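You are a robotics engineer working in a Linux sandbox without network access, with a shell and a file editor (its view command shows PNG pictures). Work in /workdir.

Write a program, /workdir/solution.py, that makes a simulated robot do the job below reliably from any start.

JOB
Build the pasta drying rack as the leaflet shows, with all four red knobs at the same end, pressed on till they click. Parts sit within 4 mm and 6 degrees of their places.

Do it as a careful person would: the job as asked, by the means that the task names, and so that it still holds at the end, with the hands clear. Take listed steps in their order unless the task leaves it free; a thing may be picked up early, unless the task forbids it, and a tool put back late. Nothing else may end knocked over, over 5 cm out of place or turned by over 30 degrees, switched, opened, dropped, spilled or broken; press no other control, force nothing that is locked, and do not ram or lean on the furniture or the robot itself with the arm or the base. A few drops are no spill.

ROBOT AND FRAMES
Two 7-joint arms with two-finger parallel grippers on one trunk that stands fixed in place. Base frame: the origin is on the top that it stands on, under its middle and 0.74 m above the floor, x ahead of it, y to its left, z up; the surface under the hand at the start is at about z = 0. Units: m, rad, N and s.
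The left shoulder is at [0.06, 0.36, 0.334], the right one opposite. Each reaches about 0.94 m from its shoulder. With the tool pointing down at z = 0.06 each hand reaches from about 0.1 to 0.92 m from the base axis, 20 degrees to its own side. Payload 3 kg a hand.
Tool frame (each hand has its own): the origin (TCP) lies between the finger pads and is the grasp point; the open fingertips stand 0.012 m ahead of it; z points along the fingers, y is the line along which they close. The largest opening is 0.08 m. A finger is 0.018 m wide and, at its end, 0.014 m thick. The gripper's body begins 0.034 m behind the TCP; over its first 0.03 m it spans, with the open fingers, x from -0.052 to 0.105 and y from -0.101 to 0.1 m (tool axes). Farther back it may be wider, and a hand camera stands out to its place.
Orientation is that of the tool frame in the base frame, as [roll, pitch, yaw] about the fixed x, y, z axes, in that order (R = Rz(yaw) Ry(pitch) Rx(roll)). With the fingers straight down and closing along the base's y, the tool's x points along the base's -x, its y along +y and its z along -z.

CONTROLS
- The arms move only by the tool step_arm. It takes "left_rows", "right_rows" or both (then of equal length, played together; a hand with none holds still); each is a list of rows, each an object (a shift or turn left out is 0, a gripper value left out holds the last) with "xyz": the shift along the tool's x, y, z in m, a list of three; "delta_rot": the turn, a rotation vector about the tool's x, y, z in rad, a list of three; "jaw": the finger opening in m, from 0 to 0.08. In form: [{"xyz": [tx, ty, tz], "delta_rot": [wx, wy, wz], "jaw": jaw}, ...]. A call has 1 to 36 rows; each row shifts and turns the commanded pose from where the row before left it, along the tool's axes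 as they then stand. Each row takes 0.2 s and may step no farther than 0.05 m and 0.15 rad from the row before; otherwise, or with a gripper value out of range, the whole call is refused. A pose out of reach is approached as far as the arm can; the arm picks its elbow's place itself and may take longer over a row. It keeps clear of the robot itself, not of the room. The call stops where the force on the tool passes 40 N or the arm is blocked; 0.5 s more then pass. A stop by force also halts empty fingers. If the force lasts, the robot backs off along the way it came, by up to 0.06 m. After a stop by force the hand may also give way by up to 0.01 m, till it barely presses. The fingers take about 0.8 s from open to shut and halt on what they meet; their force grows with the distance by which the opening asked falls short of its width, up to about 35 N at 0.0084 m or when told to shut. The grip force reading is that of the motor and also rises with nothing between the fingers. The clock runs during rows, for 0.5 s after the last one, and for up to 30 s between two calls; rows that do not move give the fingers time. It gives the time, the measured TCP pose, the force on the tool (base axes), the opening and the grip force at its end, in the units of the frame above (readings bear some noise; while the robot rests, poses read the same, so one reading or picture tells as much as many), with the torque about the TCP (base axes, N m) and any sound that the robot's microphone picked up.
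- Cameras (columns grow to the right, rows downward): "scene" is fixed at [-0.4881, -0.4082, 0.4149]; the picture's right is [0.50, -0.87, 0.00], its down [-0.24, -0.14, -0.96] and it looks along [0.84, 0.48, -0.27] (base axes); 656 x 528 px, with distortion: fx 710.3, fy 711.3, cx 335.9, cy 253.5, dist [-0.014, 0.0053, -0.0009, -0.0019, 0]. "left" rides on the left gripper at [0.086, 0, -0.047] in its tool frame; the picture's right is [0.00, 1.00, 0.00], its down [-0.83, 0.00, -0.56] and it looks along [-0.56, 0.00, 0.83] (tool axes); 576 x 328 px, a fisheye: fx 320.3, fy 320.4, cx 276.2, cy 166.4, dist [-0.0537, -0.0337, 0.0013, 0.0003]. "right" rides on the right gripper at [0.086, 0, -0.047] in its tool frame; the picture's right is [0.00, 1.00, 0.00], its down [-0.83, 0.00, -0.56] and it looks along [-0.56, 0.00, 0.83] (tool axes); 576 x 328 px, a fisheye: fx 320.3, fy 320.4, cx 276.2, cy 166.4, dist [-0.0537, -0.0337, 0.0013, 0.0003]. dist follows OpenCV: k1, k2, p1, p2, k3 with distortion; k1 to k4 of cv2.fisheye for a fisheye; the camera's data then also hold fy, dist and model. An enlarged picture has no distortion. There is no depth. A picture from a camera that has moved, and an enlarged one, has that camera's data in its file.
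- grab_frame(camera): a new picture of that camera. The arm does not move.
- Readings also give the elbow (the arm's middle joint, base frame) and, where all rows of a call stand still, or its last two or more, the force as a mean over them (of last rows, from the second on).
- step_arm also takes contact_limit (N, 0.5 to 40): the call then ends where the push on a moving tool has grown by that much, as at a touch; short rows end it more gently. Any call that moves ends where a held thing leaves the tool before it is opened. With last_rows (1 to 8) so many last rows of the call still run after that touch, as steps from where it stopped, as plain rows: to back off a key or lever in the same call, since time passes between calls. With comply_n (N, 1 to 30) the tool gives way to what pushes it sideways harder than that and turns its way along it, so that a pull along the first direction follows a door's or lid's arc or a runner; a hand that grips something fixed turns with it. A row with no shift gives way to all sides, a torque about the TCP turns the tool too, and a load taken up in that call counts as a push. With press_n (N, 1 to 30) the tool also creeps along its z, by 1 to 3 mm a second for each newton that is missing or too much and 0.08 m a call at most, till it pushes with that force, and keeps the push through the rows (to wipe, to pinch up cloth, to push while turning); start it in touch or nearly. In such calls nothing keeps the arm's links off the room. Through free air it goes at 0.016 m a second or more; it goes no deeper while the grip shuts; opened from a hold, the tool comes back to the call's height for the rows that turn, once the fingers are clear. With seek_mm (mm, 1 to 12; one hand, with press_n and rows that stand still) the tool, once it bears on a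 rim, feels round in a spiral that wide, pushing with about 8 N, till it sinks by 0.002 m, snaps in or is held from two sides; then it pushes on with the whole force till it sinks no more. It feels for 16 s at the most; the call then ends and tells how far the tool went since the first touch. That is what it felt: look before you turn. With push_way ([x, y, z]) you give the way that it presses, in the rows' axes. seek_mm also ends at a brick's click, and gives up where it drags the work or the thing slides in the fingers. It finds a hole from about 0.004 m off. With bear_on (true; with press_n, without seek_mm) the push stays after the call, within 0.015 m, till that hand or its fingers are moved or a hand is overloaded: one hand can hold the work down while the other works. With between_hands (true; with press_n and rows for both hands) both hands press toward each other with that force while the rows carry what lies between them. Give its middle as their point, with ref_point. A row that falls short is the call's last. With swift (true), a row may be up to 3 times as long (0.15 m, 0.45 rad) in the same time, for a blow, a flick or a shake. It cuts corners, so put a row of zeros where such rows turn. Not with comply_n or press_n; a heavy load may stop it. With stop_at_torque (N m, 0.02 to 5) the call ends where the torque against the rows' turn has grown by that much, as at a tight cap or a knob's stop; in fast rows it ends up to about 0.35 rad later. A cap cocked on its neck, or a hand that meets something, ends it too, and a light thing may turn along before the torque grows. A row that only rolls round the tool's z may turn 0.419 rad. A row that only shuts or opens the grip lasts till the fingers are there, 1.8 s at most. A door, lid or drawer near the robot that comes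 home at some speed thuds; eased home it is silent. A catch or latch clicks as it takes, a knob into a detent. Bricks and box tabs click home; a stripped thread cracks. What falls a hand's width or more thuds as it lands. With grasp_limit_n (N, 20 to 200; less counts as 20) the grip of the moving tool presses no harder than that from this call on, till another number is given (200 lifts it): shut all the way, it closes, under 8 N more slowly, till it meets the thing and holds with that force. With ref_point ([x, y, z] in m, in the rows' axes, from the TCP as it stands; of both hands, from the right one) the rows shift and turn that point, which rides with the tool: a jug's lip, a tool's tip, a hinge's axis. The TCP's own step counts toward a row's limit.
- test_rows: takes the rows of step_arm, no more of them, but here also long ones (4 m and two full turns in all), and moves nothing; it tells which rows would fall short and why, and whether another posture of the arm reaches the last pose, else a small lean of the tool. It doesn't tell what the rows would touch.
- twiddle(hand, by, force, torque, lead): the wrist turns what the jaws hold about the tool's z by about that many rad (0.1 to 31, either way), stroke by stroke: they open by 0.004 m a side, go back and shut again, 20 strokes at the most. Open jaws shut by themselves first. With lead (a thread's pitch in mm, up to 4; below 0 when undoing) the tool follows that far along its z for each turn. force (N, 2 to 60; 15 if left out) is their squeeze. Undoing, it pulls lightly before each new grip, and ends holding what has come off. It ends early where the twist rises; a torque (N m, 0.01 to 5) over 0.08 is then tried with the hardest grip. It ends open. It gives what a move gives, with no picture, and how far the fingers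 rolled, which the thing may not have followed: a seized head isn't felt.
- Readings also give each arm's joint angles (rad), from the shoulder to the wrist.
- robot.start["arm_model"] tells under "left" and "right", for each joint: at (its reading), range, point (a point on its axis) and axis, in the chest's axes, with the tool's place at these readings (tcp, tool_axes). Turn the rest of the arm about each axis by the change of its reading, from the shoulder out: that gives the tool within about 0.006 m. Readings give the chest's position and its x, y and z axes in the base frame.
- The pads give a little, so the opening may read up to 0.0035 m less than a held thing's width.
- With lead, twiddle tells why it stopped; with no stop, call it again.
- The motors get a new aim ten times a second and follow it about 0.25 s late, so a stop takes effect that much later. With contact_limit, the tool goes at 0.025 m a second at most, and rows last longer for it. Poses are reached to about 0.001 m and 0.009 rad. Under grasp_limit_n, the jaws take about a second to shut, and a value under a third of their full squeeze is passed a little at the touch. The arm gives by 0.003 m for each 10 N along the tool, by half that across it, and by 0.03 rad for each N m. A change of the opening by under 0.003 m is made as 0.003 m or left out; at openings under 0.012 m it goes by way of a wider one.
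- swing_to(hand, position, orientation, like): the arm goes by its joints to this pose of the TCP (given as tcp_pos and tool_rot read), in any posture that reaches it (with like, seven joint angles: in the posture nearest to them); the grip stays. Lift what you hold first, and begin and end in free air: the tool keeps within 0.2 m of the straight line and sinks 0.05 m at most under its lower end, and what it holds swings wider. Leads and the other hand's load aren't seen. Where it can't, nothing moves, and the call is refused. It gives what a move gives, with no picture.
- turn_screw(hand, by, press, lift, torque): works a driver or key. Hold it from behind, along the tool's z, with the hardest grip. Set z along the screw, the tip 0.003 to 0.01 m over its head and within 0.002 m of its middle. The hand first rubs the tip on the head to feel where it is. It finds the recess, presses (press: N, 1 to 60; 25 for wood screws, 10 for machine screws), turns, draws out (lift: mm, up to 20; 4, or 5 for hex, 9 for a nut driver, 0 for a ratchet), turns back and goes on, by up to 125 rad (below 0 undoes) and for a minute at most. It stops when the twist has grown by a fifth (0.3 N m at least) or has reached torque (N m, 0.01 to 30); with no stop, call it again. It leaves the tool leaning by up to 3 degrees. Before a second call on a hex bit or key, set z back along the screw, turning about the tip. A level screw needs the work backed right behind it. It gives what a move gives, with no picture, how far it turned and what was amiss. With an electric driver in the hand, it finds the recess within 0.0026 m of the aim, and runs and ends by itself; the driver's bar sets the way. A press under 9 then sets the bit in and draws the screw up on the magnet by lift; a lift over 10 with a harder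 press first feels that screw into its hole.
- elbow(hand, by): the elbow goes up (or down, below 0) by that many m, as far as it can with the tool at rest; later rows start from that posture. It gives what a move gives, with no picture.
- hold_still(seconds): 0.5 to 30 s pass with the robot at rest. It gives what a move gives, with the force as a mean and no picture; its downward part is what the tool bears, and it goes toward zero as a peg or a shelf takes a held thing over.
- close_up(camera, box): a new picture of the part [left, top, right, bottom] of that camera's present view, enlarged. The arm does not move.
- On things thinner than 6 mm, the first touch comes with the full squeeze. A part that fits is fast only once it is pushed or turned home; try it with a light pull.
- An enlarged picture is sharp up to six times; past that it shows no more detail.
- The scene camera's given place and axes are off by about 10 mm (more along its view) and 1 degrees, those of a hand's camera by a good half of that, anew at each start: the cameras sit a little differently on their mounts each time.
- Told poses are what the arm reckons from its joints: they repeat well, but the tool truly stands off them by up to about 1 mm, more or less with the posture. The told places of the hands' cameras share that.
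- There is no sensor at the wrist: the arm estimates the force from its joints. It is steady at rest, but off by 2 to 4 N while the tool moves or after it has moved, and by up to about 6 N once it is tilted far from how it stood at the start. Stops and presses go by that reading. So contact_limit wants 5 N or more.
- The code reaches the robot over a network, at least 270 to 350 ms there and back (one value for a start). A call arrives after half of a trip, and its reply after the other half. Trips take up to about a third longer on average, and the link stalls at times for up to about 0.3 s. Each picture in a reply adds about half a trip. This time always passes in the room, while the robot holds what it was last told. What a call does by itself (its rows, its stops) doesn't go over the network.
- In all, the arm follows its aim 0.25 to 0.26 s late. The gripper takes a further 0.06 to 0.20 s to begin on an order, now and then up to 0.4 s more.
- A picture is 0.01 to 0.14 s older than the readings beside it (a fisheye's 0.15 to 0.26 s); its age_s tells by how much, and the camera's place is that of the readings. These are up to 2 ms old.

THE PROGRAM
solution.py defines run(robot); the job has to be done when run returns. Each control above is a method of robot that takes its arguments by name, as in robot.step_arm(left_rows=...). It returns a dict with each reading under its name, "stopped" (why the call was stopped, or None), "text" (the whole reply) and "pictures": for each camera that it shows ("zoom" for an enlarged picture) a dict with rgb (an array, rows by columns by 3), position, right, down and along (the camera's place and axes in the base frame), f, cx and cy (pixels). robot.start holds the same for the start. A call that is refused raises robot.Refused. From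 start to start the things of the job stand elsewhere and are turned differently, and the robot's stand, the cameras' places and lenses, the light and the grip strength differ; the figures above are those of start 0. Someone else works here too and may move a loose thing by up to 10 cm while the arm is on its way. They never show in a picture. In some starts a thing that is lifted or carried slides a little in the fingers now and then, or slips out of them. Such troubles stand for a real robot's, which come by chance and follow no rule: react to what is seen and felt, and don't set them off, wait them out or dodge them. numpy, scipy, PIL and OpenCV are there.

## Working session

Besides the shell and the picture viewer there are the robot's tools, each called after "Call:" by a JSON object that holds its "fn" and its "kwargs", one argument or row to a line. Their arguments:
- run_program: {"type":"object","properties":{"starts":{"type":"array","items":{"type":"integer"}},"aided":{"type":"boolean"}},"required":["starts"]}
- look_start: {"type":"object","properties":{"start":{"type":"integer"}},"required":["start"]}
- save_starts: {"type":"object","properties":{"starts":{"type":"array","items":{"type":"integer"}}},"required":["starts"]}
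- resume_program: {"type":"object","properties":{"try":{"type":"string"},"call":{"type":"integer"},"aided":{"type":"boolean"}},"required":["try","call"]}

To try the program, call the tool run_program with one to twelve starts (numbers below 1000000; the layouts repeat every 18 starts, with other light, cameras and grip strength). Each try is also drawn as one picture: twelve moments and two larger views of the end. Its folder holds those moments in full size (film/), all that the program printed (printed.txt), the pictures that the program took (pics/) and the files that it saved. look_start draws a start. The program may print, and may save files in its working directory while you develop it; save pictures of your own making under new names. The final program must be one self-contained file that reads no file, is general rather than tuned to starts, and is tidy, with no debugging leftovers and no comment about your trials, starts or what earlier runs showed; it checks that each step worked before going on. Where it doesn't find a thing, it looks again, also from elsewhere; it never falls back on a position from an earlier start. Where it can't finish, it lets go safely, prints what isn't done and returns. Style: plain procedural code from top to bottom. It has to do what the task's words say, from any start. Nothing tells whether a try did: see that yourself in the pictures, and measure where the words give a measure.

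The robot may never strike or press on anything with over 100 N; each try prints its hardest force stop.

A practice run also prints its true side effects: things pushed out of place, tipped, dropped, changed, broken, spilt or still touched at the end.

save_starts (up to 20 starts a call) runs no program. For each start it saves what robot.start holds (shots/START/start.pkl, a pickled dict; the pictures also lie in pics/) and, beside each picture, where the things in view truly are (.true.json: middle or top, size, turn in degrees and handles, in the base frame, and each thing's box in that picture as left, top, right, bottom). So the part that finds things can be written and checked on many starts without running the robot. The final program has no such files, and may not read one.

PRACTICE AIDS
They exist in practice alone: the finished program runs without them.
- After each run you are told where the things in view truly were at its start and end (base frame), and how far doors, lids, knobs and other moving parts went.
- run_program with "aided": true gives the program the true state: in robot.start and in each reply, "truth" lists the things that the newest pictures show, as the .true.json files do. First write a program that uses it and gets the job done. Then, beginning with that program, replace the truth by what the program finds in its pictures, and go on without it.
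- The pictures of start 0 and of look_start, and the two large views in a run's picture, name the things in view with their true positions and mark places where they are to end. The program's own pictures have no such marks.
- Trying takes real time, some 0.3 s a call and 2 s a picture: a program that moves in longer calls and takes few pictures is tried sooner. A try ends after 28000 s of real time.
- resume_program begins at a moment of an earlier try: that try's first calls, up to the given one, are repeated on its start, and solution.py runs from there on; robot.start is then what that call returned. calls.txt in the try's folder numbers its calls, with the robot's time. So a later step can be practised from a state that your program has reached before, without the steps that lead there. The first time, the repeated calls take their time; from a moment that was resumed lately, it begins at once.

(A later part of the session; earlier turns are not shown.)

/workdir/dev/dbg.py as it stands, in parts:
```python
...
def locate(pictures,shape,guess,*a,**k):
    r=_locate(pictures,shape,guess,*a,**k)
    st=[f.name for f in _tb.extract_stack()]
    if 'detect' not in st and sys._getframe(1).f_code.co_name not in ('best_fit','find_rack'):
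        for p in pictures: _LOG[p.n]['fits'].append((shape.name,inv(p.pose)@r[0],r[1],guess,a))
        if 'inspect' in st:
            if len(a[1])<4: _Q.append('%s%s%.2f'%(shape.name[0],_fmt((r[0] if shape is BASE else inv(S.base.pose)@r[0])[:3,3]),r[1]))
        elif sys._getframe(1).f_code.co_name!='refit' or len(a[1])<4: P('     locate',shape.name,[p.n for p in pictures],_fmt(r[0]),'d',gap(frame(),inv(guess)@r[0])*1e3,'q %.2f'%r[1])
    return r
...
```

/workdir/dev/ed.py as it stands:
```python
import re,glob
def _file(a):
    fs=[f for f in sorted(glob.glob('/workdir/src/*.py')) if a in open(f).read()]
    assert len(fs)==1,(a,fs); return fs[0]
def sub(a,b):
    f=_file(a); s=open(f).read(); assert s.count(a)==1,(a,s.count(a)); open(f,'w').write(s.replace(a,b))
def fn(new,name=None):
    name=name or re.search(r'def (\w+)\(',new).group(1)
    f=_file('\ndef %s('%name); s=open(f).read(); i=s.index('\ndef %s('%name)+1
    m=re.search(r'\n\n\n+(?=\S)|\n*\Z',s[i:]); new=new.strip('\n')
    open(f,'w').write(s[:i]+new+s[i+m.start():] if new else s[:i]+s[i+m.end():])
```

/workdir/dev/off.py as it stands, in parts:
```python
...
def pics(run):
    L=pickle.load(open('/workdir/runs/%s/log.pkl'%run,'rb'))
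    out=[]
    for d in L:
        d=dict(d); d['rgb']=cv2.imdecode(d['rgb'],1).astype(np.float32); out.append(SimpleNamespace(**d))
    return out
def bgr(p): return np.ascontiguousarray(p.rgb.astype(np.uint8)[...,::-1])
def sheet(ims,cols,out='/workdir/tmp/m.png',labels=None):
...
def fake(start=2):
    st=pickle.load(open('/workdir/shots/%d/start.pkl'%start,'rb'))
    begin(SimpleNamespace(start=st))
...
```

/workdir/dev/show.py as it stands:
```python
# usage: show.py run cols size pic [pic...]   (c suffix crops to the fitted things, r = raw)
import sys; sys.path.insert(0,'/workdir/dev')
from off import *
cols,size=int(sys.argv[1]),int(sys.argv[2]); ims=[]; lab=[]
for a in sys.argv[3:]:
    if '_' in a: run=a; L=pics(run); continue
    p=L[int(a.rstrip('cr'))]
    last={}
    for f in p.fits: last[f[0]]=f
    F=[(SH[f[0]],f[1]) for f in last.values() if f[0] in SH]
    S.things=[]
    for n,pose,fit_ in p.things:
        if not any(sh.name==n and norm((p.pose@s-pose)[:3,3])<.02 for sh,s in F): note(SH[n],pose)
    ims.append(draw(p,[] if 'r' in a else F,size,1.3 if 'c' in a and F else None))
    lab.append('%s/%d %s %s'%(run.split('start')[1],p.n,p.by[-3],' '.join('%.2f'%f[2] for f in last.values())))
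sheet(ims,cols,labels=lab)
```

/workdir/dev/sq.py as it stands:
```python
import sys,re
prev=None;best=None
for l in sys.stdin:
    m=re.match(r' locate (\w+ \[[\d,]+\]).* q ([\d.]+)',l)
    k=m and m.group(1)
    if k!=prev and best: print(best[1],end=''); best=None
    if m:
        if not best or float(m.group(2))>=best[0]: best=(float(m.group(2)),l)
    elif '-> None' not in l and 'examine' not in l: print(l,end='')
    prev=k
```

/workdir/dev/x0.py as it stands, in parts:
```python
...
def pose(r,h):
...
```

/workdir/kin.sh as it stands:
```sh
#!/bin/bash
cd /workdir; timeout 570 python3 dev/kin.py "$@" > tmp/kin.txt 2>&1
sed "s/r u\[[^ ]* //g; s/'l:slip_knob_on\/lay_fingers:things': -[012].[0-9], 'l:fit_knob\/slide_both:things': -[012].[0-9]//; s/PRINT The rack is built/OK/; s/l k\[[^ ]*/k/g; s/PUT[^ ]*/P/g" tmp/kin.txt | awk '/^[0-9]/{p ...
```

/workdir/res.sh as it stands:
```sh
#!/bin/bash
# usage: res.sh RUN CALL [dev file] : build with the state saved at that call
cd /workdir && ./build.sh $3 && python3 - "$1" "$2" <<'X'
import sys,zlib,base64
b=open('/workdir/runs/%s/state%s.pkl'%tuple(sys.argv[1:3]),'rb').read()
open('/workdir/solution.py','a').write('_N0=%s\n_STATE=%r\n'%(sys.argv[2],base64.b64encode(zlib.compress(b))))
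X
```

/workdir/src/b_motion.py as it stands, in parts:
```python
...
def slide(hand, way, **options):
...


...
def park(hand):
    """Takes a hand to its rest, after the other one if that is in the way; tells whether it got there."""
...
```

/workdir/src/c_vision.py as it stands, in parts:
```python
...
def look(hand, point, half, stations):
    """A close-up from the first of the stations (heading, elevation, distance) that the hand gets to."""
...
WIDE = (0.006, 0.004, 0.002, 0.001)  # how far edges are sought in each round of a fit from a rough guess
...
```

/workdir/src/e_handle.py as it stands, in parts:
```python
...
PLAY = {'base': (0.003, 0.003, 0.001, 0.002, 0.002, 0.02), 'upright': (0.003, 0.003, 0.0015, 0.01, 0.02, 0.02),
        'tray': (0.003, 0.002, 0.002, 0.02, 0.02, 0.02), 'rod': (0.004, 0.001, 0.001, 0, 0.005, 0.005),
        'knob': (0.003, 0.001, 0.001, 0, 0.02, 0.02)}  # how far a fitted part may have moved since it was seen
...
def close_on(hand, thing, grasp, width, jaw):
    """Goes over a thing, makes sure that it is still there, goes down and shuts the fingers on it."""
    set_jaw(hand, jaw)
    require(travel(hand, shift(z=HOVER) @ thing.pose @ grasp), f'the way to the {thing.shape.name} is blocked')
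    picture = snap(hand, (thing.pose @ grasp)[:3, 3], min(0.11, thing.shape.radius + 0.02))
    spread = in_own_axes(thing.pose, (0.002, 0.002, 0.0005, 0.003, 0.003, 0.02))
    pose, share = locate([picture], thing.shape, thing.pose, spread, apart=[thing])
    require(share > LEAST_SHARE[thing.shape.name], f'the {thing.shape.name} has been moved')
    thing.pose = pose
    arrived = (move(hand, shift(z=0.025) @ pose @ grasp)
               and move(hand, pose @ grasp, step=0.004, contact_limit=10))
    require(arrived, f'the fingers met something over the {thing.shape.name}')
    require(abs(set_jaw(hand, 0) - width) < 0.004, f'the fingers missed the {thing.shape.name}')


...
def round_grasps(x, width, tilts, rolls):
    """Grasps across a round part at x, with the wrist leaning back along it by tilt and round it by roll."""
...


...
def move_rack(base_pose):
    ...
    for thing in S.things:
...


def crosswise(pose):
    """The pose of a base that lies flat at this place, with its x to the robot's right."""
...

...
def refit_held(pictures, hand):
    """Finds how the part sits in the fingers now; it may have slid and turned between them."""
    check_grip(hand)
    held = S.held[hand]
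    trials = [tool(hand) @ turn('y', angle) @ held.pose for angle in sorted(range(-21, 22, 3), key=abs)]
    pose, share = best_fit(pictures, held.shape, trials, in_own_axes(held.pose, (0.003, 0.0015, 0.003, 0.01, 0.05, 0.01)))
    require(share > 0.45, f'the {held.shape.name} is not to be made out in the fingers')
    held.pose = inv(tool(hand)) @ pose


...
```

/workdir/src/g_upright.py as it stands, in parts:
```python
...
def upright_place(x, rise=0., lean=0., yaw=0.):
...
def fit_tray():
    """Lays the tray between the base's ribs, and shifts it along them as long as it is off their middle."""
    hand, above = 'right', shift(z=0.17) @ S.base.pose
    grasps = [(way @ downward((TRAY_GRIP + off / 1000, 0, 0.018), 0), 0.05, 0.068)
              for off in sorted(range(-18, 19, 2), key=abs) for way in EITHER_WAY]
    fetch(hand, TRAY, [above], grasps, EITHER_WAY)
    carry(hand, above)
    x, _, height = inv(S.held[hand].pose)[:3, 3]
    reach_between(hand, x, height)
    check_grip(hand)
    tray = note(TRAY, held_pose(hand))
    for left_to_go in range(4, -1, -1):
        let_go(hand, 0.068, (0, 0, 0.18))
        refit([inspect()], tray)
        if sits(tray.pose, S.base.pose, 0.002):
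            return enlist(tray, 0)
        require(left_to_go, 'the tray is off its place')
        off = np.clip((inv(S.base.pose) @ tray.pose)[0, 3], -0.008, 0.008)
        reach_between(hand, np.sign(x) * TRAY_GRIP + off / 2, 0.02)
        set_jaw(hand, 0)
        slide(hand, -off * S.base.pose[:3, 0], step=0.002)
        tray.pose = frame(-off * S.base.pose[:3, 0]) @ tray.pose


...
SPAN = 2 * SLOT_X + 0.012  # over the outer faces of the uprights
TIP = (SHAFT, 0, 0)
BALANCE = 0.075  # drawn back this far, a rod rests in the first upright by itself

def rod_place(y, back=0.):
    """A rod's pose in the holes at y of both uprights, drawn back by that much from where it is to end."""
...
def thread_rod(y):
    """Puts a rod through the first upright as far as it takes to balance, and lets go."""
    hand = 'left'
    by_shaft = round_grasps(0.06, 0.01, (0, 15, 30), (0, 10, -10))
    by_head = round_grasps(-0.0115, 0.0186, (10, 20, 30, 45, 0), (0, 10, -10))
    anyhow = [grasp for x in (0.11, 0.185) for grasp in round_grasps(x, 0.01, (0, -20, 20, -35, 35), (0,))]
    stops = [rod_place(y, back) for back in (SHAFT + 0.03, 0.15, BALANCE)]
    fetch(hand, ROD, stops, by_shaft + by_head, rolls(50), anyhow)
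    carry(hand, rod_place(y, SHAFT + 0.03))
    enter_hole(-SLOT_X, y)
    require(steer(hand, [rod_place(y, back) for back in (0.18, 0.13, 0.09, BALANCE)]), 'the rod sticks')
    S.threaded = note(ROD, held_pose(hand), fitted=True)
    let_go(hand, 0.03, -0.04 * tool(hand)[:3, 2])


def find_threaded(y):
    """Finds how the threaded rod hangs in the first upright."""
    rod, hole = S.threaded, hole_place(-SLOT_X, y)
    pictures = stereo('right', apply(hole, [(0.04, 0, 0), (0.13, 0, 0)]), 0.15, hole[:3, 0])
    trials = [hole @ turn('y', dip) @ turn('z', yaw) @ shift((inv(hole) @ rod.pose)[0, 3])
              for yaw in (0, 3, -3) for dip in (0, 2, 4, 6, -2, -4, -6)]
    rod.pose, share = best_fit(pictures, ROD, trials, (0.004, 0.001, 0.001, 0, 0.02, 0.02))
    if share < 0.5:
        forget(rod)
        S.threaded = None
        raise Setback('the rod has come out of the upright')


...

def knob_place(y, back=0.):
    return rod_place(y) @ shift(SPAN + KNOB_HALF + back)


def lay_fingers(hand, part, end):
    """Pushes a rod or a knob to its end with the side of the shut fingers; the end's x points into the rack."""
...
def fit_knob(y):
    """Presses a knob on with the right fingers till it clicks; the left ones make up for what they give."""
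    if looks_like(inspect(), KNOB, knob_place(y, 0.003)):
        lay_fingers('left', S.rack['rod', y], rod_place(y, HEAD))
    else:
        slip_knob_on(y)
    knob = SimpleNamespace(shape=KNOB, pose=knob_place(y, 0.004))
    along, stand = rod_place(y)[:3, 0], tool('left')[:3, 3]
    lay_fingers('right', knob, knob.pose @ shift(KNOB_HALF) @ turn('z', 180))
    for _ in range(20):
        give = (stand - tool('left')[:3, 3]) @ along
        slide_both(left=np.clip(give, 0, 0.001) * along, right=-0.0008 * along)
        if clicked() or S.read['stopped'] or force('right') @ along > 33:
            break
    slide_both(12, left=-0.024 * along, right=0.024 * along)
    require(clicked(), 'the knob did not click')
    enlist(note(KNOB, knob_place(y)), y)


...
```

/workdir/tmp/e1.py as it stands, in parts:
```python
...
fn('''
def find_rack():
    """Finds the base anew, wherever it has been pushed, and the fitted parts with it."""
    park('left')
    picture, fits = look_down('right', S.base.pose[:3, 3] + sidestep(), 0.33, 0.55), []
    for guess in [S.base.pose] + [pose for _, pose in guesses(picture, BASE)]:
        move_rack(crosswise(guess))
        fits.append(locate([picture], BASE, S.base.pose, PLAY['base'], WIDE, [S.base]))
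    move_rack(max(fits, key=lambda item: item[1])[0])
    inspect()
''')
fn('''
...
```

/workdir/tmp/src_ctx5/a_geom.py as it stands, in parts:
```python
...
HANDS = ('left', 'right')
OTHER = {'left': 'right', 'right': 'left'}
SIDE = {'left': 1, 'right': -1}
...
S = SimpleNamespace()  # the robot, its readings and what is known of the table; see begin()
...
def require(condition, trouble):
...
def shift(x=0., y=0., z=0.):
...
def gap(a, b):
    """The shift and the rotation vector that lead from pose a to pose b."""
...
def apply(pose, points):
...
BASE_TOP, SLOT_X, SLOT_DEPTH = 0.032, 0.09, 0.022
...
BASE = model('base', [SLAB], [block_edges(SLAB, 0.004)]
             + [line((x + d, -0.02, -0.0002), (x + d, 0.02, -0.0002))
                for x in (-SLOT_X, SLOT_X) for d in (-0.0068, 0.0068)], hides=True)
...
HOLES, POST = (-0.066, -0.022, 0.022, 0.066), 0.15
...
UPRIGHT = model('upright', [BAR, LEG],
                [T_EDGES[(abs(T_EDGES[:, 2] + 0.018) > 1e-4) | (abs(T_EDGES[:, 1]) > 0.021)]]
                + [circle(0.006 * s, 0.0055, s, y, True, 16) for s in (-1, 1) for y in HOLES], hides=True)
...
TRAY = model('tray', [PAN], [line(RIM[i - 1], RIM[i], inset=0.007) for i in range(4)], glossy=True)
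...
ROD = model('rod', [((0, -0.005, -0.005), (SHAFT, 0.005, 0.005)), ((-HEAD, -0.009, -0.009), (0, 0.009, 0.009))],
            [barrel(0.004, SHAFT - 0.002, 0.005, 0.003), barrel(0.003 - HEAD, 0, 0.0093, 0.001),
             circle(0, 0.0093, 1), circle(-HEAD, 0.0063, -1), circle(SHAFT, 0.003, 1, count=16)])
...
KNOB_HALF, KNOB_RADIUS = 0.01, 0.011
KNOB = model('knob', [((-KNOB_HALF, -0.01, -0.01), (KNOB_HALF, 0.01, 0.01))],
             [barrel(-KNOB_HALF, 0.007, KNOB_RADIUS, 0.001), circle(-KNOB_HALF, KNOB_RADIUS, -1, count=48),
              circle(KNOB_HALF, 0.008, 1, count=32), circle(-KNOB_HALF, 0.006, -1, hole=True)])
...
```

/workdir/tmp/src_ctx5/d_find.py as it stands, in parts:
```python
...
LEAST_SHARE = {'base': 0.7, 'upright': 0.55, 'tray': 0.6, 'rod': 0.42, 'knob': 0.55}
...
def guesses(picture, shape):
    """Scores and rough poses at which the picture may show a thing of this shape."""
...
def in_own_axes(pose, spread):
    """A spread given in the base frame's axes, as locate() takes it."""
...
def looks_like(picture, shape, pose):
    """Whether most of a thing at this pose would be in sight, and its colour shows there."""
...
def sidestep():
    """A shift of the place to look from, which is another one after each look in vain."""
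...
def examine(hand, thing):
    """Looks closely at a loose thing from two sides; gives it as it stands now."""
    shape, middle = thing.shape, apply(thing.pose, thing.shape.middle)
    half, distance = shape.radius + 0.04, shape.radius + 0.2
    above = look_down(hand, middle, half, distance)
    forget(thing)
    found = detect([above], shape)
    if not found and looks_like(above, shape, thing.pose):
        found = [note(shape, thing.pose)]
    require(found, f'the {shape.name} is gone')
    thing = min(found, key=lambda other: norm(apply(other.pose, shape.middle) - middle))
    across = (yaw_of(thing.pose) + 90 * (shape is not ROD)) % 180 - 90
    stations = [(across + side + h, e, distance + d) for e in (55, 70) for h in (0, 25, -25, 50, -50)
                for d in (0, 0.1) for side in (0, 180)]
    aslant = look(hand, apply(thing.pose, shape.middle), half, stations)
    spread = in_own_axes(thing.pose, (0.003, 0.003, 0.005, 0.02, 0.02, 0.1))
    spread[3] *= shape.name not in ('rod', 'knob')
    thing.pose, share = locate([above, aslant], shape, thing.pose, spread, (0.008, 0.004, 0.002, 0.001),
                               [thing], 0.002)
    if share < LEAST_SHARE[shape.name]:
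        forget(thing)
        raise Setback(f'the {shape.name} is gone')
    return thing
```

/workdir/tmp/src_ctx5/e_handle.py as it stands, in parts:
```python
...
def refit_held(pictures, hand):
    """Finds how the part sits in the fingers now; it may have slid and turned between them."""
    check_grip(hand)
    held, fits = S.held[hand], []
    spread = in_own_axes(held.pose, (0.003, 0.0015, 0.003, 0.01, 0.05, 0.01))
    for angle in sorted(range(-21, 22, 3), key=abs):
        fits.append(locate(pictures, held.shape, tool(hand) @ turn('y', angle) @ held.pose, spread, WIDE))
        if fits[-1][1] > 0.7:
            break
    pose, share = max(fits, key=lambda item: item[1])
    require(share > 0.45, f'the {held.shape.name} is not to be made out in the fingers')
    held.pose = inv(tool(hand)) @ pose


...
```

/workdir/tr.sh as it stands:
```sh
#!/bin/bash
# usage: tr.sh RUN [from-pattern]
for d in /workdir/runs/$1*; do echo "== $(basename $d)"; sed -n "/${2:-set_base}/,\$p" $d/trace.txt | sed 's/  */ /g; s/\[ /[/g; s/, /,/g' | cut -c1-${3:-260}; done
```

```bash
cd /workdir && python3 - <<'EOF'
import sys; sys.path.insert(0,'dev')
from off import *
L=pics('025_start37'); M=pics('025_start41'); fake(1)
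ims=[];lab=[]
ins=[p for p in M if 'inspect' in p.by]
for p in [L[92],L[98],[p for p in L if 'inspect' in p.by][-1],ins[-1],L[122],L[103]]:
    ims.append(cv2.resize(bgr(p),(520,520),interpolation=cv2.INTER_AREA)); lab.append('%d %s %d'%(p.n,np.rint(p.pose[:3,3]*1e3),len(p.rgb)))
sheet(ims,3,labels=lab)
EOF
./tr.sh 025_start41 'fit_knob' 300 | grep 'inspect\|stands\|snap' | cut -c1-270
```

```text
 inspect 101 b[368.8,194.7,32.0]0.99 u[-87.3,0.2,128.0]0.76 u[89.7,0.1,128.0]0.70 r[-99.2,-65.2,127.9]0.90 r[-100.5,-21.1,128.0]0.86 r[-97.4,22.5,127.9]0.96 r[-98.3,65.5,127.8]0.83
 #480 911.5s step_arm ['heard: snap'] l F[-0.5 15.7 0.1] M[-0.07,-0.24,-0.05] p[305.0,318.7,165.1] w0.0 r F[-1.1 -13.9 5. ] M[-0.14,0.05,0.05] p[303.9,66.9,163.0] w0.0
 inspect 107 b[368.6,194.3,32.0]0.92 u[-87.8,0.3,128.1]0.76 u[89.6,0.1,128.0]0.70 r[-98.0,-66.2,127.9]0.71 r[-100.7,-21.1,128.0]0.87 r[-97.7,22.5,127.9]0.95 r[-99.1,65.6,127.8]0.84 k[107.2,-65.3,127.9]0.91
 #527 988.2s step_arm ['heard: snap'] l F[-2.4 20.7 2.4] M[-0.06,-0.27,0.11] p[346.6,315.5,163.0] w0.0 r F[-1.9 -18.9 4.5] M[-0.04,-0.02,0.1] p[348.7,67.5,163.2] w0.0
 inspect 113 b[368.8,194.3,32.0]0.93 u[-88.5,0.3,128.1]0.77 u[89.1,0.2,128.0]0.72 r[-97.7,-66.2,127.9]0.72 r[-97.2,-21.5,128.0]0.74 r[-98.6,22.4,127.9]0.93 r[-99.6,65.4,127.8]0.83 k[107.2,-65.3,127.9]0.75 k[106.4,-21.2,128.0]0.94
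 #569 1058.4s step_arm ['heard: snap'] l F[-1.1 7.4 2.8] M[0.18,-0.15,0.1] p[390.2,315.8,163.0] w0.0 r F[-0.1 -7.8 1.9] M[-0.13,0.03,0.05] p[393.0,67.5,163.6] w0.0
 inspect 119 b[368.8,194.1,32.0]0.91 u[-88.5,0.3,128.1]0.76 u[89.2,0.1,128.0]0.71 r[-97.8,-66.1,127.9]0.69 r[-97.2,-21.6,128.0]0.75 r[-96.2,22.3,127.9]0.77 r[-99.6,65.4,127.8]0.82 k[107.5,-65.3,127.9]0.76 k[106.4,-21.3,128.0]0.89 k[107.5,22.9,128.2]0.87
 #616 1142.4s step_arm ['heard: snap'] l F[-1.9 19.4 2.5] M[0.07,-0.2,0.02] p[434.7,315.3,163.1] w0.0 r F[1.1 -17.9 4.5] M[-0.07,0.01,0.01] p[437.9,67.0,162.7] w0.0
 inspect 125 b[369.0,194.0,32.0]0.93 u[-88.7,0.3,128.1]0.76 u[89.2,-0.3,128.0]0.71 r[-97.9,-66.2,127.9]0.68 r[-97.2,-21.8,128.0]0.75 r[-96.1,22.2,127.9]0.78 r[-96.4,65.7,127.8]0.73 k[107.5,-65.7,127.9]0.74 k[106.2,-21.6,128.0]0.85 k[107.4,22.6,128.2]0.89 k[107.4,65.4,12
 #621 1152.5s stands_true -> True
```

View /workdir/tmp/m.png

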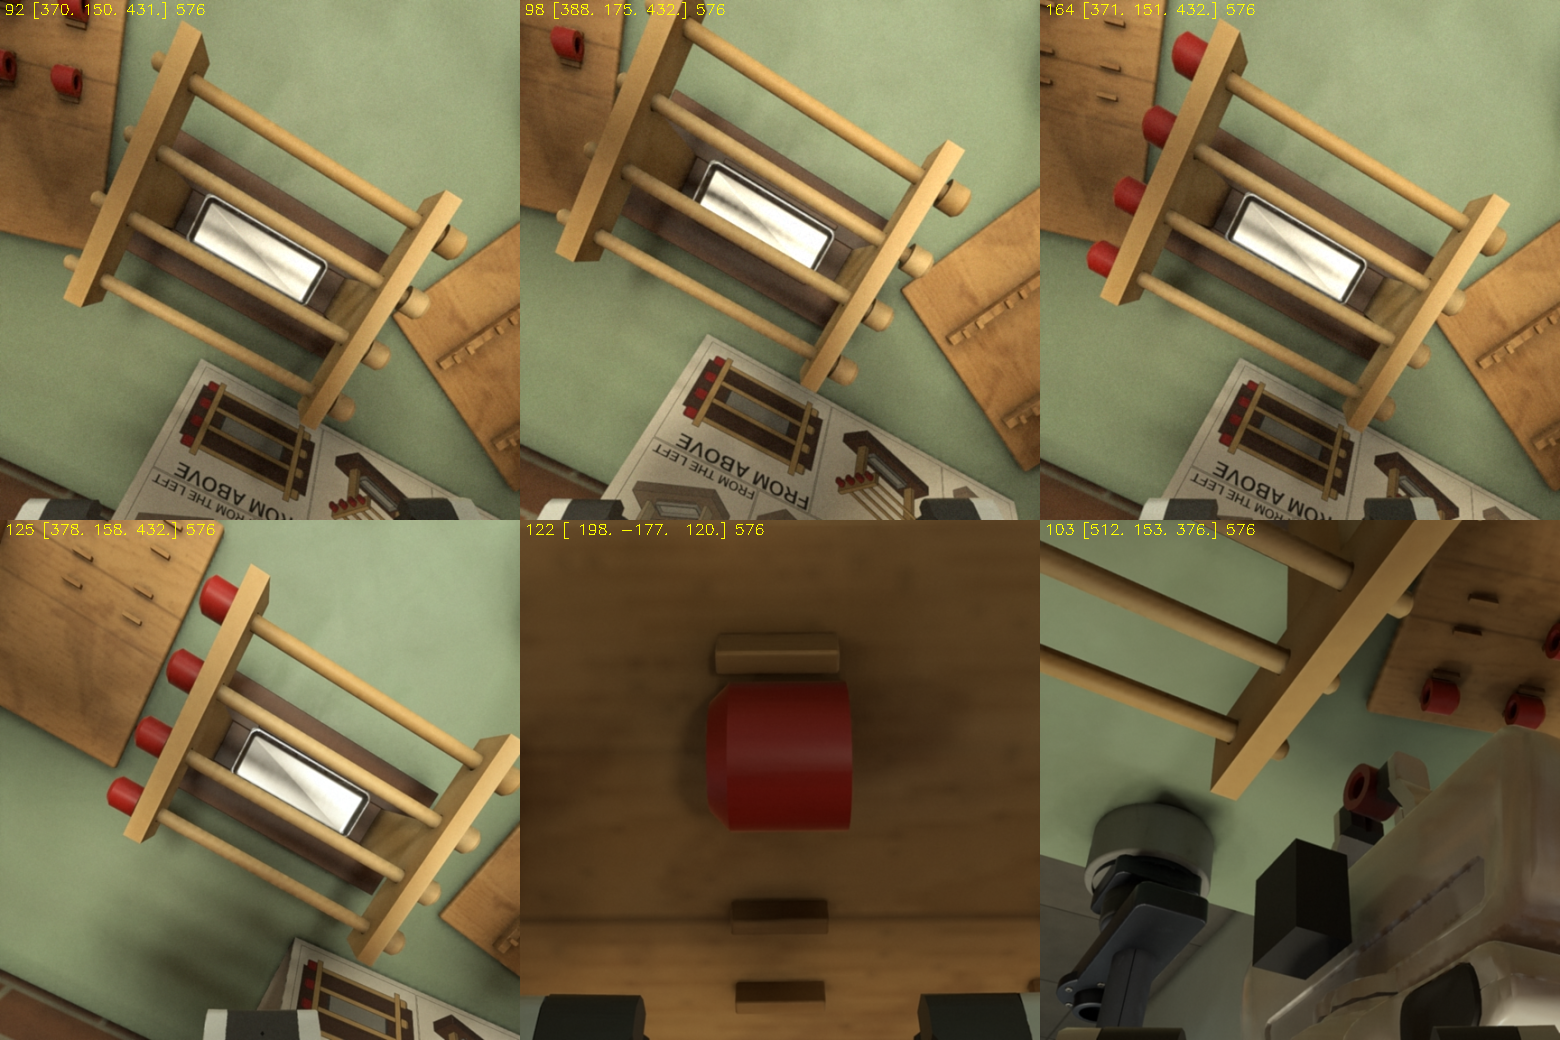

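```bash
cd /workdir && ./tr.sh 025_start37 'fit_tray' 200 | python3 dev/sq.py | sed 's/\(> pick.\{70\}\).*/\1/' | head -12; ./tr.sh 025_start37 '#564' 300 | python3 dev/sq.py | sed 's/\(> pick.\{70\}\).*/\1/; s/\(> lay_fingers.\{7\}\).*/\1/; s/,1[23][0-9]\.[0-9]\]/]/g' | grep -v 'find_rack \[\|locate base' | head -48
```

```text
== 025_start37
#111 236.0s > fit_tray []
 locate tray [36,37] T[426.3,-42.9,7.6][0.1,-0.5,166.9] d [-0.9 0. 4.1 1.6 -9.3 4. ] q 0.83
#116 246.1s > pick [right,trayT[426.3,-42.9,7.6][0.1,-0.5,166.9],[T[-28.5,0.0,18.0][180.
 locate tray [38] T[426.8,-43.5,7.8][0.1,-0.5,167.1] d [-0.6 0.5 0.3 0. 0. 3.6] q 0.79
 inspect 39 b[370.5,150.3,32.0]0.96 u[-89.9,0.1,128.0]0.88 u[89.7,-0.4,128.0]0.95
 locate tray [39] T[370.6,149.7,31.6][0.1,-0.0,-90.2] d [0. 0. 0. 0. -0.2 -1.4] q 0.81
CHECKPOINT 133
#133 283.4s > fit_rod [-0.066]
 inspect 40 b[370.6,150.4,32.0]0.97 u[-89.8,0.0,128.0]0.90 u[89.7,-0.5,128.0]0.95
 locate rod [41,42] T[413.8,527.9,27.0][0.0,0.3,-113.0] d [-0. 0.1 0.2 -0. 5. 0.1] q 0.79
#140 298.3s > pick [left,rodT[413.8,527.9,27.0][0.0,0.3,-113.0],[T[59.5,0.0,1.9][-180.0,
== 025_start37
 inspect 124 b[370.2,130.6,32.0]0.92 u[-91.6,2.7]0.43
#570 1100.4s PRINT Setback: the upright is not where it was. ['find_rack','inspect','inspect','refit']
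 inspect 126 b[370.5,149.5,32.0]0.94 u[-85.3,-0.5]0.73 u[89.8,-0.5]0.75 r[-95.1,-67.0]0.80 r[-94.2,-22.0]0.75 r[-94.5,20.6]0.88 r[-94.7,65.5]0.73 k[108.3,-65.8]0.88 k[108.1,-23.1]0.52 k[107.6,21.0]0.70
#576 1109.8s > fit_knob [0.066]
 inspect 127 b[370.4,150.0,32.0]0.87 u[-84.7,-0.5]0.75 u[90.3,-0.5]0.74 r[-94.6,-66.9]0.79 r[-93.5,-22.0]0.71 r[-93.9,20.6]0.84 r[-95.4,65.4]0.79 k[108.7,-65.7]0.88 k[108.5,-23.1]0.61 k[108.0,20.9]0.66
 locate knob [128,129] T[283.0,-152.2,20.7][-0.0,-0.0,-73.7] d [0.2 -0. 0.7 -0. -0.3 -0.2] q 0.90
#583 1126.6s > pick [left,knobT[283.0,-152.2,20.7][-0.0,-0.0,-73.7],[T[0.0,0.0,6.0][-180.
 locate knob [130] T[281.8,-152.7,21.0][-0.0,-0.0,-73.4] d [0.1 -1.3 0.2 -0. -0.1 4.4] q 0.50
#587 1132.8s PRINT Setback: the knob has been moved. ['fit_knob','slip_knob_on','fetch','rehandle','pick','take_hold','close_on']
 inspect 132 b[370.2,149.6,32.0]0.86 u[-85.4,-4.0]0.65 u[89.9,-3.9]0.67 r[-93.3,-66.7]0.90 r[-93.7,-21.8]0.66 r[-94.0,20.9]0.75 r[-95.8,65.7]0.86 k[109.3,-66.1]0.70 k[107.8,-23.3]0.84 k[106.3,20.6]0.77
#595 1147.8s > fit_knob [0.066]
 inspect 133 b[370.3,149.8,32.0]0.82 u[-85.3,-0.3]0.71 u[89.8,-4.1]0.65 r[-93.3,-66.6]0.91 r[-93.6,-21.7]0.57 r[-94.0,21.0]0.76 r[-95.7,65.9]0.81 k[109.4,-66.1]0.71 k[107.8,-23.5]0.67 k[106.3,20.7]0.77
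 locate knob [134,135] T[283.0,-152.2,21.1][0.0,-0.0,-73.6] d [0.2 0. 1.1 -0. 0.1 1.1] q 0.90
#602 1165.1s > pick [left,knobT[283.0,-152.2,21.1][0.0,-0.0,-73.6],[T[0.0,0.0,6.0][-180.0
 locate knob [136] T[281.8,-152.6,21.3][-0.0,-0.0,-73.4] d [0.1 -1.3 0.2 -0. -0.1 4.3] q 0.59
#610 1179.0s > put_down [left,T[323.2,-77.5,20.1][-0.0,0.1,-73.4]]
 locate knob [137,138] T[324.2,-77.3,21.0][-0.0,0.1,-73.1] d [-0.1 0.1 -0.5 -0. 1.8 -1.5] q 0.95
#622 1200.0s > pick [right,knobT[324.2,-77.3,21.0][-0.0,0.1,-73.1],[T[2.0,0.0,8.0][180.0,
 locate knob [139] T[324.4,-77.7,20.8][-0.0,0.1,-73.4] d [0.5 0.1 -0.2 -0. -0. -4.4] q 0.89
 locate upright [140,141] T[370.1,59.4,159.8][-0.0,-0.1,-89.9] d [-0.2 0.2 0.2 0.7 -1.6 0.2] q 0.75
 locate knob [140,141] T[431.5,-6.0,159.3][0.2,1.0,-90.8] d [0.2 0.5 0.1 0. -36. -0.1] q 0.78
#636 1223.8s > lay_fingers [left,
 steer True [0.9,0.1,0.4] [-0.4 -1.7 -0.1]
#647 1243.2s > lay_fingers [right
 #656 1253.7s step_arm l F[1.1 11.2 0.2] M[-0.18,-0.07,-0.04] p[435.5,271.2,163.3] w0.0 r F[-0.2 -9.7 1.6] M[-0.01,-0.09,-0.07] p[436.7,22.7,163.0] w0.0
 #657 1254.7s step_arm l F[0.9 11.7 0.8] M[-0.09,-0.14,0.06] p[435.1,271.2,163.4] w0.0 r F[-0.5 -11.2 1.5] M[-0.03,-0.09,-0.06] p[436.7,22.8,162.9] w0.0
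 #658 1255.7s step_arm l F[0.7 13.5 0.8] M[-0.14,-0.2,0.01] p[435.1,271.6,163.3] w0.0 r F[-0.9 -12.8 0.3] M[-0.03,-0.16,-0.05] p[436.5,23.1,163.2] w0.0
 #659 1256.7s step_arm l F[0.5 17. 1.9] M[-0.06,-0.18,0.02] p[435.3,270.9,163.3] w0.0 r F[-0.4 -16.8 1.7] M[-0.02,-0.1,0.01] p[437.9,22.6,162.6] w0.0
 #660 1257.7s step_arm l F[0.4 18.5 1.9] M[-0.06,-0.18,0.02] p[435.3,271.2,163.2] w0.0 r F[-0.4 -18.4 1.4] M[-0.02,-0.07,0.0] p[437.4,23.0,162.8] w0.0
 #661 1258.7s step_arm ['heard: snap'] l F[0.5 18.4 1.7] M[-0.07,-0.19,0.02] p[435.4,271.1,163.2] w0.0 r F[-0.4 -17.3 1.1] M[-0.09,-0.06,0.03] p[437.9,23.9,163.2] w0.0
CHECKPOINT 662
#662 1261.9s > true_up []
 inspect 142 b[370.3,150.3,32.0]0.84 u[-85.8,-0.7]0.73 u[89.6,-4.0]0.66 r[-93.2,-66.8]0.89 r[-94.0,-21.9]0.66 r[-94.3,20.7]0.76 r[-95.0,65.8]0.66 k[109.7,-66.2]0.78 k[107.6,-23.6]0.67 k[105.9,20.6]0.82 k[106.5,64.8]0.77
 #666 1270.0s stands_true -> False
 locate upright [143] T[366.7,60.3,160.1][-0.4,-0.3,-89.6] d [0.4 -0. 0. 0.1 0. 3.1] q 0.85
 inspect 144 b[370.4,160.6,32.0]0.83 u[-80.0,-4.0]0.68 u[100.8,-3.7]0.58 r[-92.0,-66.8]0.66 r[-87.6,-21.9]0.51 r[-91.6,21.0]0.66 r[-91.9,66.0]0.56 k[109.7,-66.2]0.00
#677 1295.5s PRINT Setback: the knob is not where it was. ['true_up','stands_true','inspect','inspect','refit']
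 inspect 146 b[370.3,164.1,32.0]0.93 u[-76.9,-2.2]0.62 u[104.3,-0.3]0.69 r[-91.7,-66.8]0.72 r[-86.6,-22.1]0.46
#683 1304.6s PRINT Setback: the rod is not where it was. ['find_rack','inspect','inspect','refit']
 inspect 148 b[370.3,149.6,32.0]0.77 u[-90.1,-0.7]0.68 u[89.9,-0.5]0.80 r[-96.4,-67.0]0.80 r[-84.3,-22.2]0.65 r[-96.6,20.8]0.81 r[-97.4,66.0]0.72 k[109.1,-65.8]0.61 k[106.5,-23.7]0.72 k[107.1,21.0]0.73 k[106.6,65.4]0.73
#689 1314.8s > true_up []
 inspect 149 b[370.1,149.9,32.0]0.88 u[-89.9,-0.5]0.69 u[90.0,-0.4]0.81 r[-96.0,-66.9]0.81 r[-84.8,-22.2]0.73 r[-96.5,20.8]0.76 r[-97.2,65.9]0.73 k[109.0,-65.7]0.73 k[107.5,-23.0]0.74 k[107.2,21.2]0.60 k[106.7,65.6]0.89
 #691 1317.8s stands_true -> False
 locate upright [150] T[369.7,59.6,160.0][0.2,-0.1,-89.8] d [0.3 -0.3 0. -0.1 0. -0.4] q 0.93
 inspect 151 b[370.1,149.7,32.0]0.86 u[-90.1,-0.7]0.69 u[90.6,-0.0]0.80 r[-96.3,-66.9]0.81 r[-85.4,-22.2]0.78 r[-96.3,20.8]0.81 r[-96.8,66.0]0.76 k[109.3,-65.2]0.73 k[107.4,-22.3]0.58 k[107.3,21.6]0.73 k[107.1,66.1]0.85
 #702 1338.7s stands_true -> False
#702 1338.7s PRINT Setback: the rack does not stand true. ['true_up']
```

```bash
cd /workdir && grep -h -A1 '> pick' runs/*/trace.txt | grep locate | awk '{print $2, $NF}' | sort | awk '{a[$1]=a[$1]" "$2} END{for(k in a) print k, a[k]}'; grep -h 'locate upright\|locate rod' runs/025_start37/trace.txt | head -0;  ./tr.sh 025_start37 'fit_rod' 130 | python3 dev/sq.py | grep -A6 'find_threaded' | grep -v '^--' | cut -c1-120 | head -30; python3 dev/show.py 3 420 025_start38 38 48 025_start37 39
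```

```text
rod  0.57 0.59 0.59 0.60 0.61 0.61 0.61 0.62 0.74 0.75 0.76 0.77 0.78 0.81 0.83 0.84 0.85 0.87 0.89
upright  0.91 0.91 0.93 0.93 0.95 0.96 0.97 0.97 0.97 0.97 0.97 0.97 0.98 0.98 0.99 0.99
knob  0.50 0.51 0.59 0.89 0.94 0.97 0.97 0.97 0.98 0.98 0.98 0.99 1.00
tray  0.46 0.47 0.47 0.47 0.48 0.54 0.64 0.68 0.73 0.79 0.81 0.84 0.86 0.95 0.97 0.97
#166 347.6s > find_threaded [-0.066]
 locate rod [47,48] T[305.2,327.3,150.1][0.0,-6.7,-90.4] d [-6.4 -0. -1.3 -0. -13.5 -1.4] q 0.74
 locate rod [49] T[305.9,326.7,150.2][0.0,-6.8,-90.5] d [0.6 0.7 0. 0. -0.3 -2.2] q 0.89
 locate upright [50,51] T[369.5,59.9,160.0][-0.0,-0.0,-89.8] d [0.2 -0.1 0. 2.2 3.1 -0.7] q 0.97
 locate rod [50,51] T[304.6,298.7,159.9][-0.1,0.2,-90.3] d [-0.8 0. 0.4 -0. 5.1 1.1] q 0.80
 steer True [0.2,0.4,0.6] [0.2,-0.1,-0.3] [0.4 1.3 -0.5]
 locate upright [52] T[369.5,59.9,160.0][-0.1,0.0,-89.8] d [-0. -0. -0. -0.4 0.3 0.4] q 0.95
#233 474.4s > find_threaded [-0.022]
 locate rod [60,61] T[346.5,321.4,153.7][0.0,-4.6,-89.9] d [-0.9 0. -0.9 -0. -11. -3.2] q 0.75
 locate rod [62] T[346.6,321.1,153.7][0.0,-4.7,-89.9] d [0.4 0. 0. 0. -0.2 0. ] q 0.94
 locate upright [63,64] T[369.5,59.8,160.2][0.1,-0.0,-89.8] d [0.1 -0. -0.1 0. 0.5 -0.1] q 0.93
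 locate rod [63,64] T[347.0,297.1,166.9][0.2,2.3,-89.8] d [-0.6 -0.1 -1.2 -0. -9.2 0.2] q 0.86
 steer True [0.5,-0.9,0.4] [0.5,0.4,0.8] [1. 2.2 -0.1]
 locate upright [65] T[369.2,54.2,160.0][0.1,2.3,-89.8] d [-0. -0. 0. -0.7 3.2 0.2] q 0.92
#298 599.9s > find_threaded [0.022]
 locate rod [73,74] T[391.0,320.8,153.5][0.0,-4.6,-89.7] d [-0.1 0.5 -1.2 -0. -9.2 -2.1] q 0.70
 locate rod [75] T[391.3,320.0,153.6][0.0,-4.6,-89.9] d [0.8 0.2 0.1 -0. -0.7 -2.8] q 0.96
 locate upright [76,77] T[369.6,58.0,160.3][0.1,0.5,-89.8] d [0.1 -0.1 -0.1 -0.2 2. -0.6] q 0.91
 locate rod [76,77] T[390.9,298.5,159.7][-0.1,-0.1,-89.7] d [-1. 0.1 1.2 0. 5.5 -0.6] q 0.75
 steer True [0.6,-0.6,-0.1] [0.6,-0.2,0.0] [0.5 2.6 -0.1]
 locate upright [78] T[369.4,59.1,160.0][0.0,0.2,-89.8] d [1. -1.5 -0. 0.2 4.1 -1.6] q 0.87
#364 728.4s > find_threaded [0.066]
 locate rod [86,87] T[435.3,322.3,161.2][0.0,0.8,-89.6] d [-1. 0.3 -1.3 0. -19.6 2.1] q 0.66
 locate rod [88] T[435.7,321.9,161.2][0.0,0.8,-89.7] d [0.4 0.4 0. 0. -0.2 -1.8] q 0.81
 locate upright [89,90] T[369.4,58.8,160.0][0.1,0.3,-89.7] d [0.2 -0.2 0.2 -1.5 2.3 -0. ] q 0.90
 locate rod [89,90] T[435.4,297.6,160.0][0.2,0.2,-89.7] d [-0.9 0.1 0.4 0. 2.6 0.1] q 0.78
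 steer True [-0.3,0.4,-0.8] [-0.3,-0.0,0.1] [1.2 1.8 -1. ]
 locate upright [91] T[369.3,59.8,160.0][-0.1,0.2,-89.7] d [-0. -0. 0. 0.6 -0.4 -0.9] q 0.84
```

View /workdir/tmp/m.png

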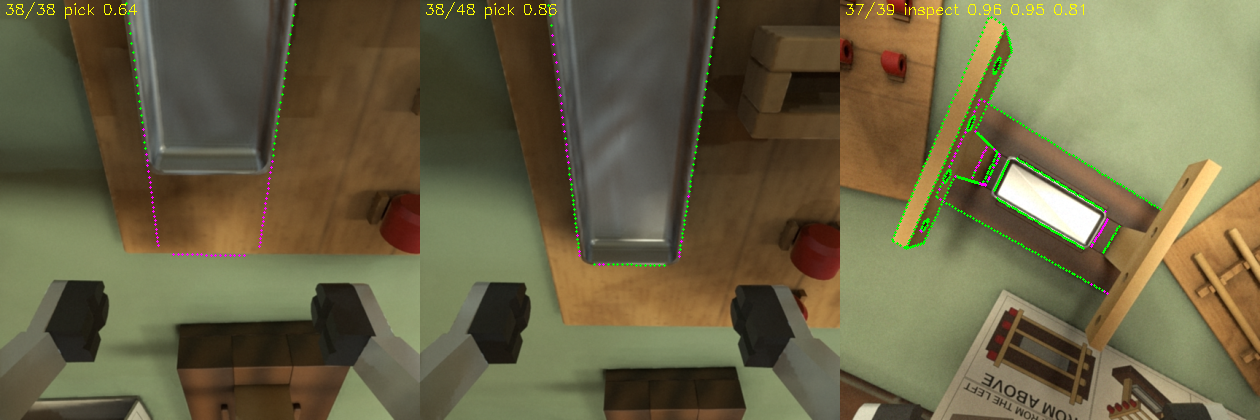

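```bash
cd /workdir && cat > tmp/e3.py <<'EOF'
import sys; sys.path.insert(0,'dev')
from ed import *
fn('''
def best_fit(pictures, shape, trials, spread, enough, apart=()):
    """Locates a part from each trial pose in turn till its share is enough; gives the best pose and its share."""
    fits = []
    for guess in trials:
        fits.append(locate(pictures, shape, guess, spread, WIDE, apart))
        if fits[-1][1] > enough:
            break
    return max(fits, key=lambda item: item[1])
''')
fn('''
def likely_poses(part):
    """Where a part of the rack may have got to: an upright leans and turns in its slot, the others slide."""
    x, y, _ = (inv(S.base.pose) @ part.pose)[:3, 3]
    y = min(HOLES, key=lambda hole: abs(hole - y))
    if part.shape is BASE:
        return [crosswise(part.pose) @ shift(0.007 * n) for n in range(-3, 4)]
    if part.shape is UPRIGHT:
        return [upright_place(SLOT_X * np.sign(x), 0, 1.1 * n, yaw) for n in range(-2, 6) for yaw in (-2, 0, 2)]
    if part.shape is TRAY:
        return [S.base.pose @ shift(0.002 * n) for n in range(-9, 10)]
    return [(rod_place if part.shape is ROD else knob_place)(y, 0.004 * n) for n in range(-2, 4)]


def refit(pictures, part, pointing=0.):
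    """Finds anew just where a part of the rack is."""
    play = np.multiply(PLAY[part.shape.name], (1, 1, len(pictures) > 1, 1, 1, 1))
    trials = sorted(likely_poses(part), key=lambda trial: norm(gap(trial, part.pose)))
    guess, _ = best_fit(pictures, part.shape, trials, play, 0.9, [part])
    pose, share = locate(pictures, part.shape, guess, play, WIDE[2:], [part], pointing)
    require(share > 0.5, f'the {part.shape.name} is not where it was')
    if part.shape is BASE:
        move_rack(pose)
    part.pose = pose
''','refit')
sub('''    pose, share = best_fit(pictures, held.shape, trials, in_own_axes(held.pose, (0.003, 0.0015, 0.003, 0.01, 0.05, 0.01)))
''','''    spread = in_own_axes(held.pose, (0.003, 0.0015, 0.003, 0.01, 0.05, 0.01))
    pose, share = best_fit(pictures, held.shape, trials, spread, 0.68)
''')
sub('''for yaw in (0, 3, -3) for dip in (0, 2, 4, 6, -2, -4, -6)]
    rod.pose, share = best_fit(pictures, ROD, trials, (0.004, 0.001, 0.001, 0, 0.02, 0.02))''','''for yaw, dip in sorted(product(range(-8, 9, 2), repeat=2), key=norm)]
    rod.pose, share = best_fit(pictures, ROD, trials, (0.004, 0.001, 0.001, 0, 0.02, 0.02), 0.7)''')
sub("BALANCE = 0.075 ","BALANCE = 0.07 ")
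sub("round_grasps(0.06, 0.01,","round_grasps(0.056, 0.01,")
sub('''min(0.11, thing.shape.radius + 0.02))''','''np.clip(thing.shape.radius + 0.02, 0.07, 0.11))''')
sub('''    require(share > LEAST_SHARE[thing.shape.name], f'the {thing.shape.name} has been moved')
''','''    still_there = share > LEAST_SHARE[thing.shape.name] and norm(gap(pose, thing.pose)[:3]) < 0.0035
    require(still_there, f'the {thing.shape.name} has been moved')
''')
sub('''    thing.pose, share = locate([above, aslant], shape, thing.pose, spread, (0.008, 0.004, 0.002, 0.001),
                               [thing], 0.002)
''','''    rough, _ = locate([above, aslant], shape, thing.pose, spread, (0.008, 0.004, 0.002), [thing])
    thing.pose, share = locate([above, aslant], shape, rough, spread, apart=[thing], pointing=0.002)
''')
fn('''
def rack_views(half):
    """Pictures of the rack from the front left and the front right."""
    middle, pictures = apply(S.base.pose, (0, 0, 0.065)) + 0.2 * sidestep(), []
    for hand in HANDS:
        park(OTHER[hand])
        stations = [(-h * SIDE[hand], e, d) for e in (55, 65, 75) for h in (30, 45, 15, 60) for d in (0.34, 0.42)]
        pictures.append(look(hand, middle, half, stations))
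    return pictures


def inspect():
    """Makes sure that the fitted parts are there, finds just where, and gives the pictures."""
    pictures = rack_views(0.19)
    for part in S.rack.values():
        if part.shape is not TRAY:
            refit(pictures, part, 0.003 * (part is S.base))
    return pictures
''','inspect')
sub("refit([inspect()], tray)","refit(inspect(), tray)")
sub("looks_like(inspect(), KNOB","looks_like(inspect()[1], KNOB")
fn('''
def knob_place(y, back=0.):
    """A knob's pose on its rod, which rests on the bottoms of its holes."""
    return rod_place(y) @ shift(SPAN + KNOB_HALF + back, 0, -0.0006)
''')
fn('''
def find_rack():
    """Finds the base anew, wherever it has been pushed, and the fitted parts with it."""
    pictures, fits = rack_views(0.27), []
    for guess in [S.base.pose] + [pose for picture in pictures for _, pose in guesses(picture, BASE)]:
        move_rack(crosswise(guess))
        fits.append(locate(pictures, BASE, S.base.pose, PLAY['base'], WIDE, [S.base]))
    move_rack(max(fits, key=lambda item: item[1])[0])
    inspect()
''')
EOF
python3 tmp/e3.py && sed -i "s/if len(a\[1\])<4: _Q/if True: _Q/; s/elif sys._getframe(1).f_code.co_name!='refit' or len(a\[1\])<4: P/elif len(a)<2 or a[1][0]<.007: P/" dev/dbg.py && ./kin.sh 2 5 12 13 && ./res.sh 025_start37 662
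```

```text
2: 59s 536 calls base [370.  35. -90.] {}   r t[0,0,0][0,0,180] l r[0,-15,0][20,0,0] l r[0,-15,0][10,0,0] l r[0,30,180] l r[-11,-20,4] k P K k P K k P K k P K OK.
5: 49s 457 calls base [370. 200. -90.] {'r:go/travel:other': -8.0, }   r t[0,0,0][0,0,180] l r[0,-15,0][20,0,0] l r[0,0,0][10,0,0] l r[0,0,0] l r[0,-15,0] K K K K OK.
12: 54s 503 calls base [390.  90. -85.] {'l:thread_rod/let_go:other': -0.7}   r t[0,0,0][0,0,180] l r[0,-15,0][20,0,0] l r[0,-15,0][10,0,0] l r[12,29,-174] l r[0,45,180] K k P K k P K k P K OK.
13: 63s 555 calls base [370.  -0. -90.] {}   r t[0,0,0][0,0,180] l r[10,-15,-3][30,0,0] l r[0,-15,0][10,0,0] l r[12,29,-174] r r[0,0,0] P l r[10,0,0][10,0,0] k P K k P K k P K k P K OK.
1669 solution.py
```

Call:
{"fn": "resume_program", "kwargs": {
  "try": "025_start37",
  "call": 662,
  "aided": true
}}

```text
start 37: the program ran to its end; ended at 1461 s after 78 calls; force stops 0; side effects: none; picture: runs/026_start37/film.png
truly, at the start (base frame, m): pasta rack base middle [0.352, 0.095, 0.019], turned -175.0 degrees; flour tray middle [0.425, -0.042, 0.018], turned 167.0 degrees; rack upright middle [0.388, -0.209, 0.094], turned -74.0 degrees; rack upright middle [0.407, -0.272, 0.094], turned -74.0 degrees; drying rod middle [0.237, 0.499, 0.027], turned 157.0 degrees; drying rod middle [0.284, 0.479, 0.027], turned 157.0 degrees; drying rod middle [0.331, 0.46, 0.027], turned 157.0 degrees; drying rod middle [0.376, 0.44, 0.027], turned -23.0 degrees; rod knob middle [0.266, -0.094, 0.021], turned 16.0 degrees; rod knob middle [0.283, -0.152, 0.021], turned 16.0 degrees; rod knob middle [0.323, -0.077, 0.021], turned 16.0 degrees; rod knob middle [0.34, -0.135, 0.021], turned 16.0 degrees; pasta rack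 leaflet middle [0.596, 0.356, 0.133], turned -90.0 degrees; upright board middle [0.376, -0.166, 0.015], turned -74.0 degrees; rod board middle [0.307, 0.47, 0.014], turned -113.0 degrees; gingham napkin middle [0.326, -0.468, 0.021], its own corners [[0.291, -0.417, 0.0], [0.237, -0.488, 0.0], [0.437, -0.566, 0.0], [0.397, -0.399, 0.0]], 32% lying open
truly, at the end (base frame, m): pasta rack base middle [0.37, 0.149, 0.019], turned -90.0 degrees; flour tray middle [0.37, 0.146, 0.04], turned -90.0 degrees; rack upright middle [0.369, 0.24, 0.094], turned 90.0 degrees; rack upright middle [0.37, 0.059, 0.094], turned 90.0 degrees; drying rod middle [0.436, 0.151, 0.159], turned -180.0 degrees; drying rod middle [0.391, 0.151, 0.159], turned -180.0 degrees; drying rod middle [0.347, 0.151, 0.159], turned 180.0 degrees; drying rod middle [0.303, 0.151, 0.159], turned -179.0 degrees; rod knob middle [0.392, 0.042, 0.159], turned 1.0 degrees; rod knob middle [0.436, 0.042, 0.159], turned 0.0 degrees; rod knob middle [0.304, 0.042, 0.159], turned 1.0 degrees; rod knob middle [0.347, 0.042, 0.159], turned 0.0 degrees; gingham napkin middle [0.326, -0.468, 0.021], its own corners [[0.291, -0.417, 0.0], [0.237, -0.488, 0.0], [0.437, -0.566, 0.0], [0.397, -0.399, 0.0]], 32% lying open; rod board middle [0.308, 0.469, 0.014], turned -113.0 degrees; pasta rack leaflet middle [0.596, 0.356, 0.133], turned -90.0 degrees
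Setback: the rack does not stand true.
Setback: the rack does not stand true.
The rack is built.
```

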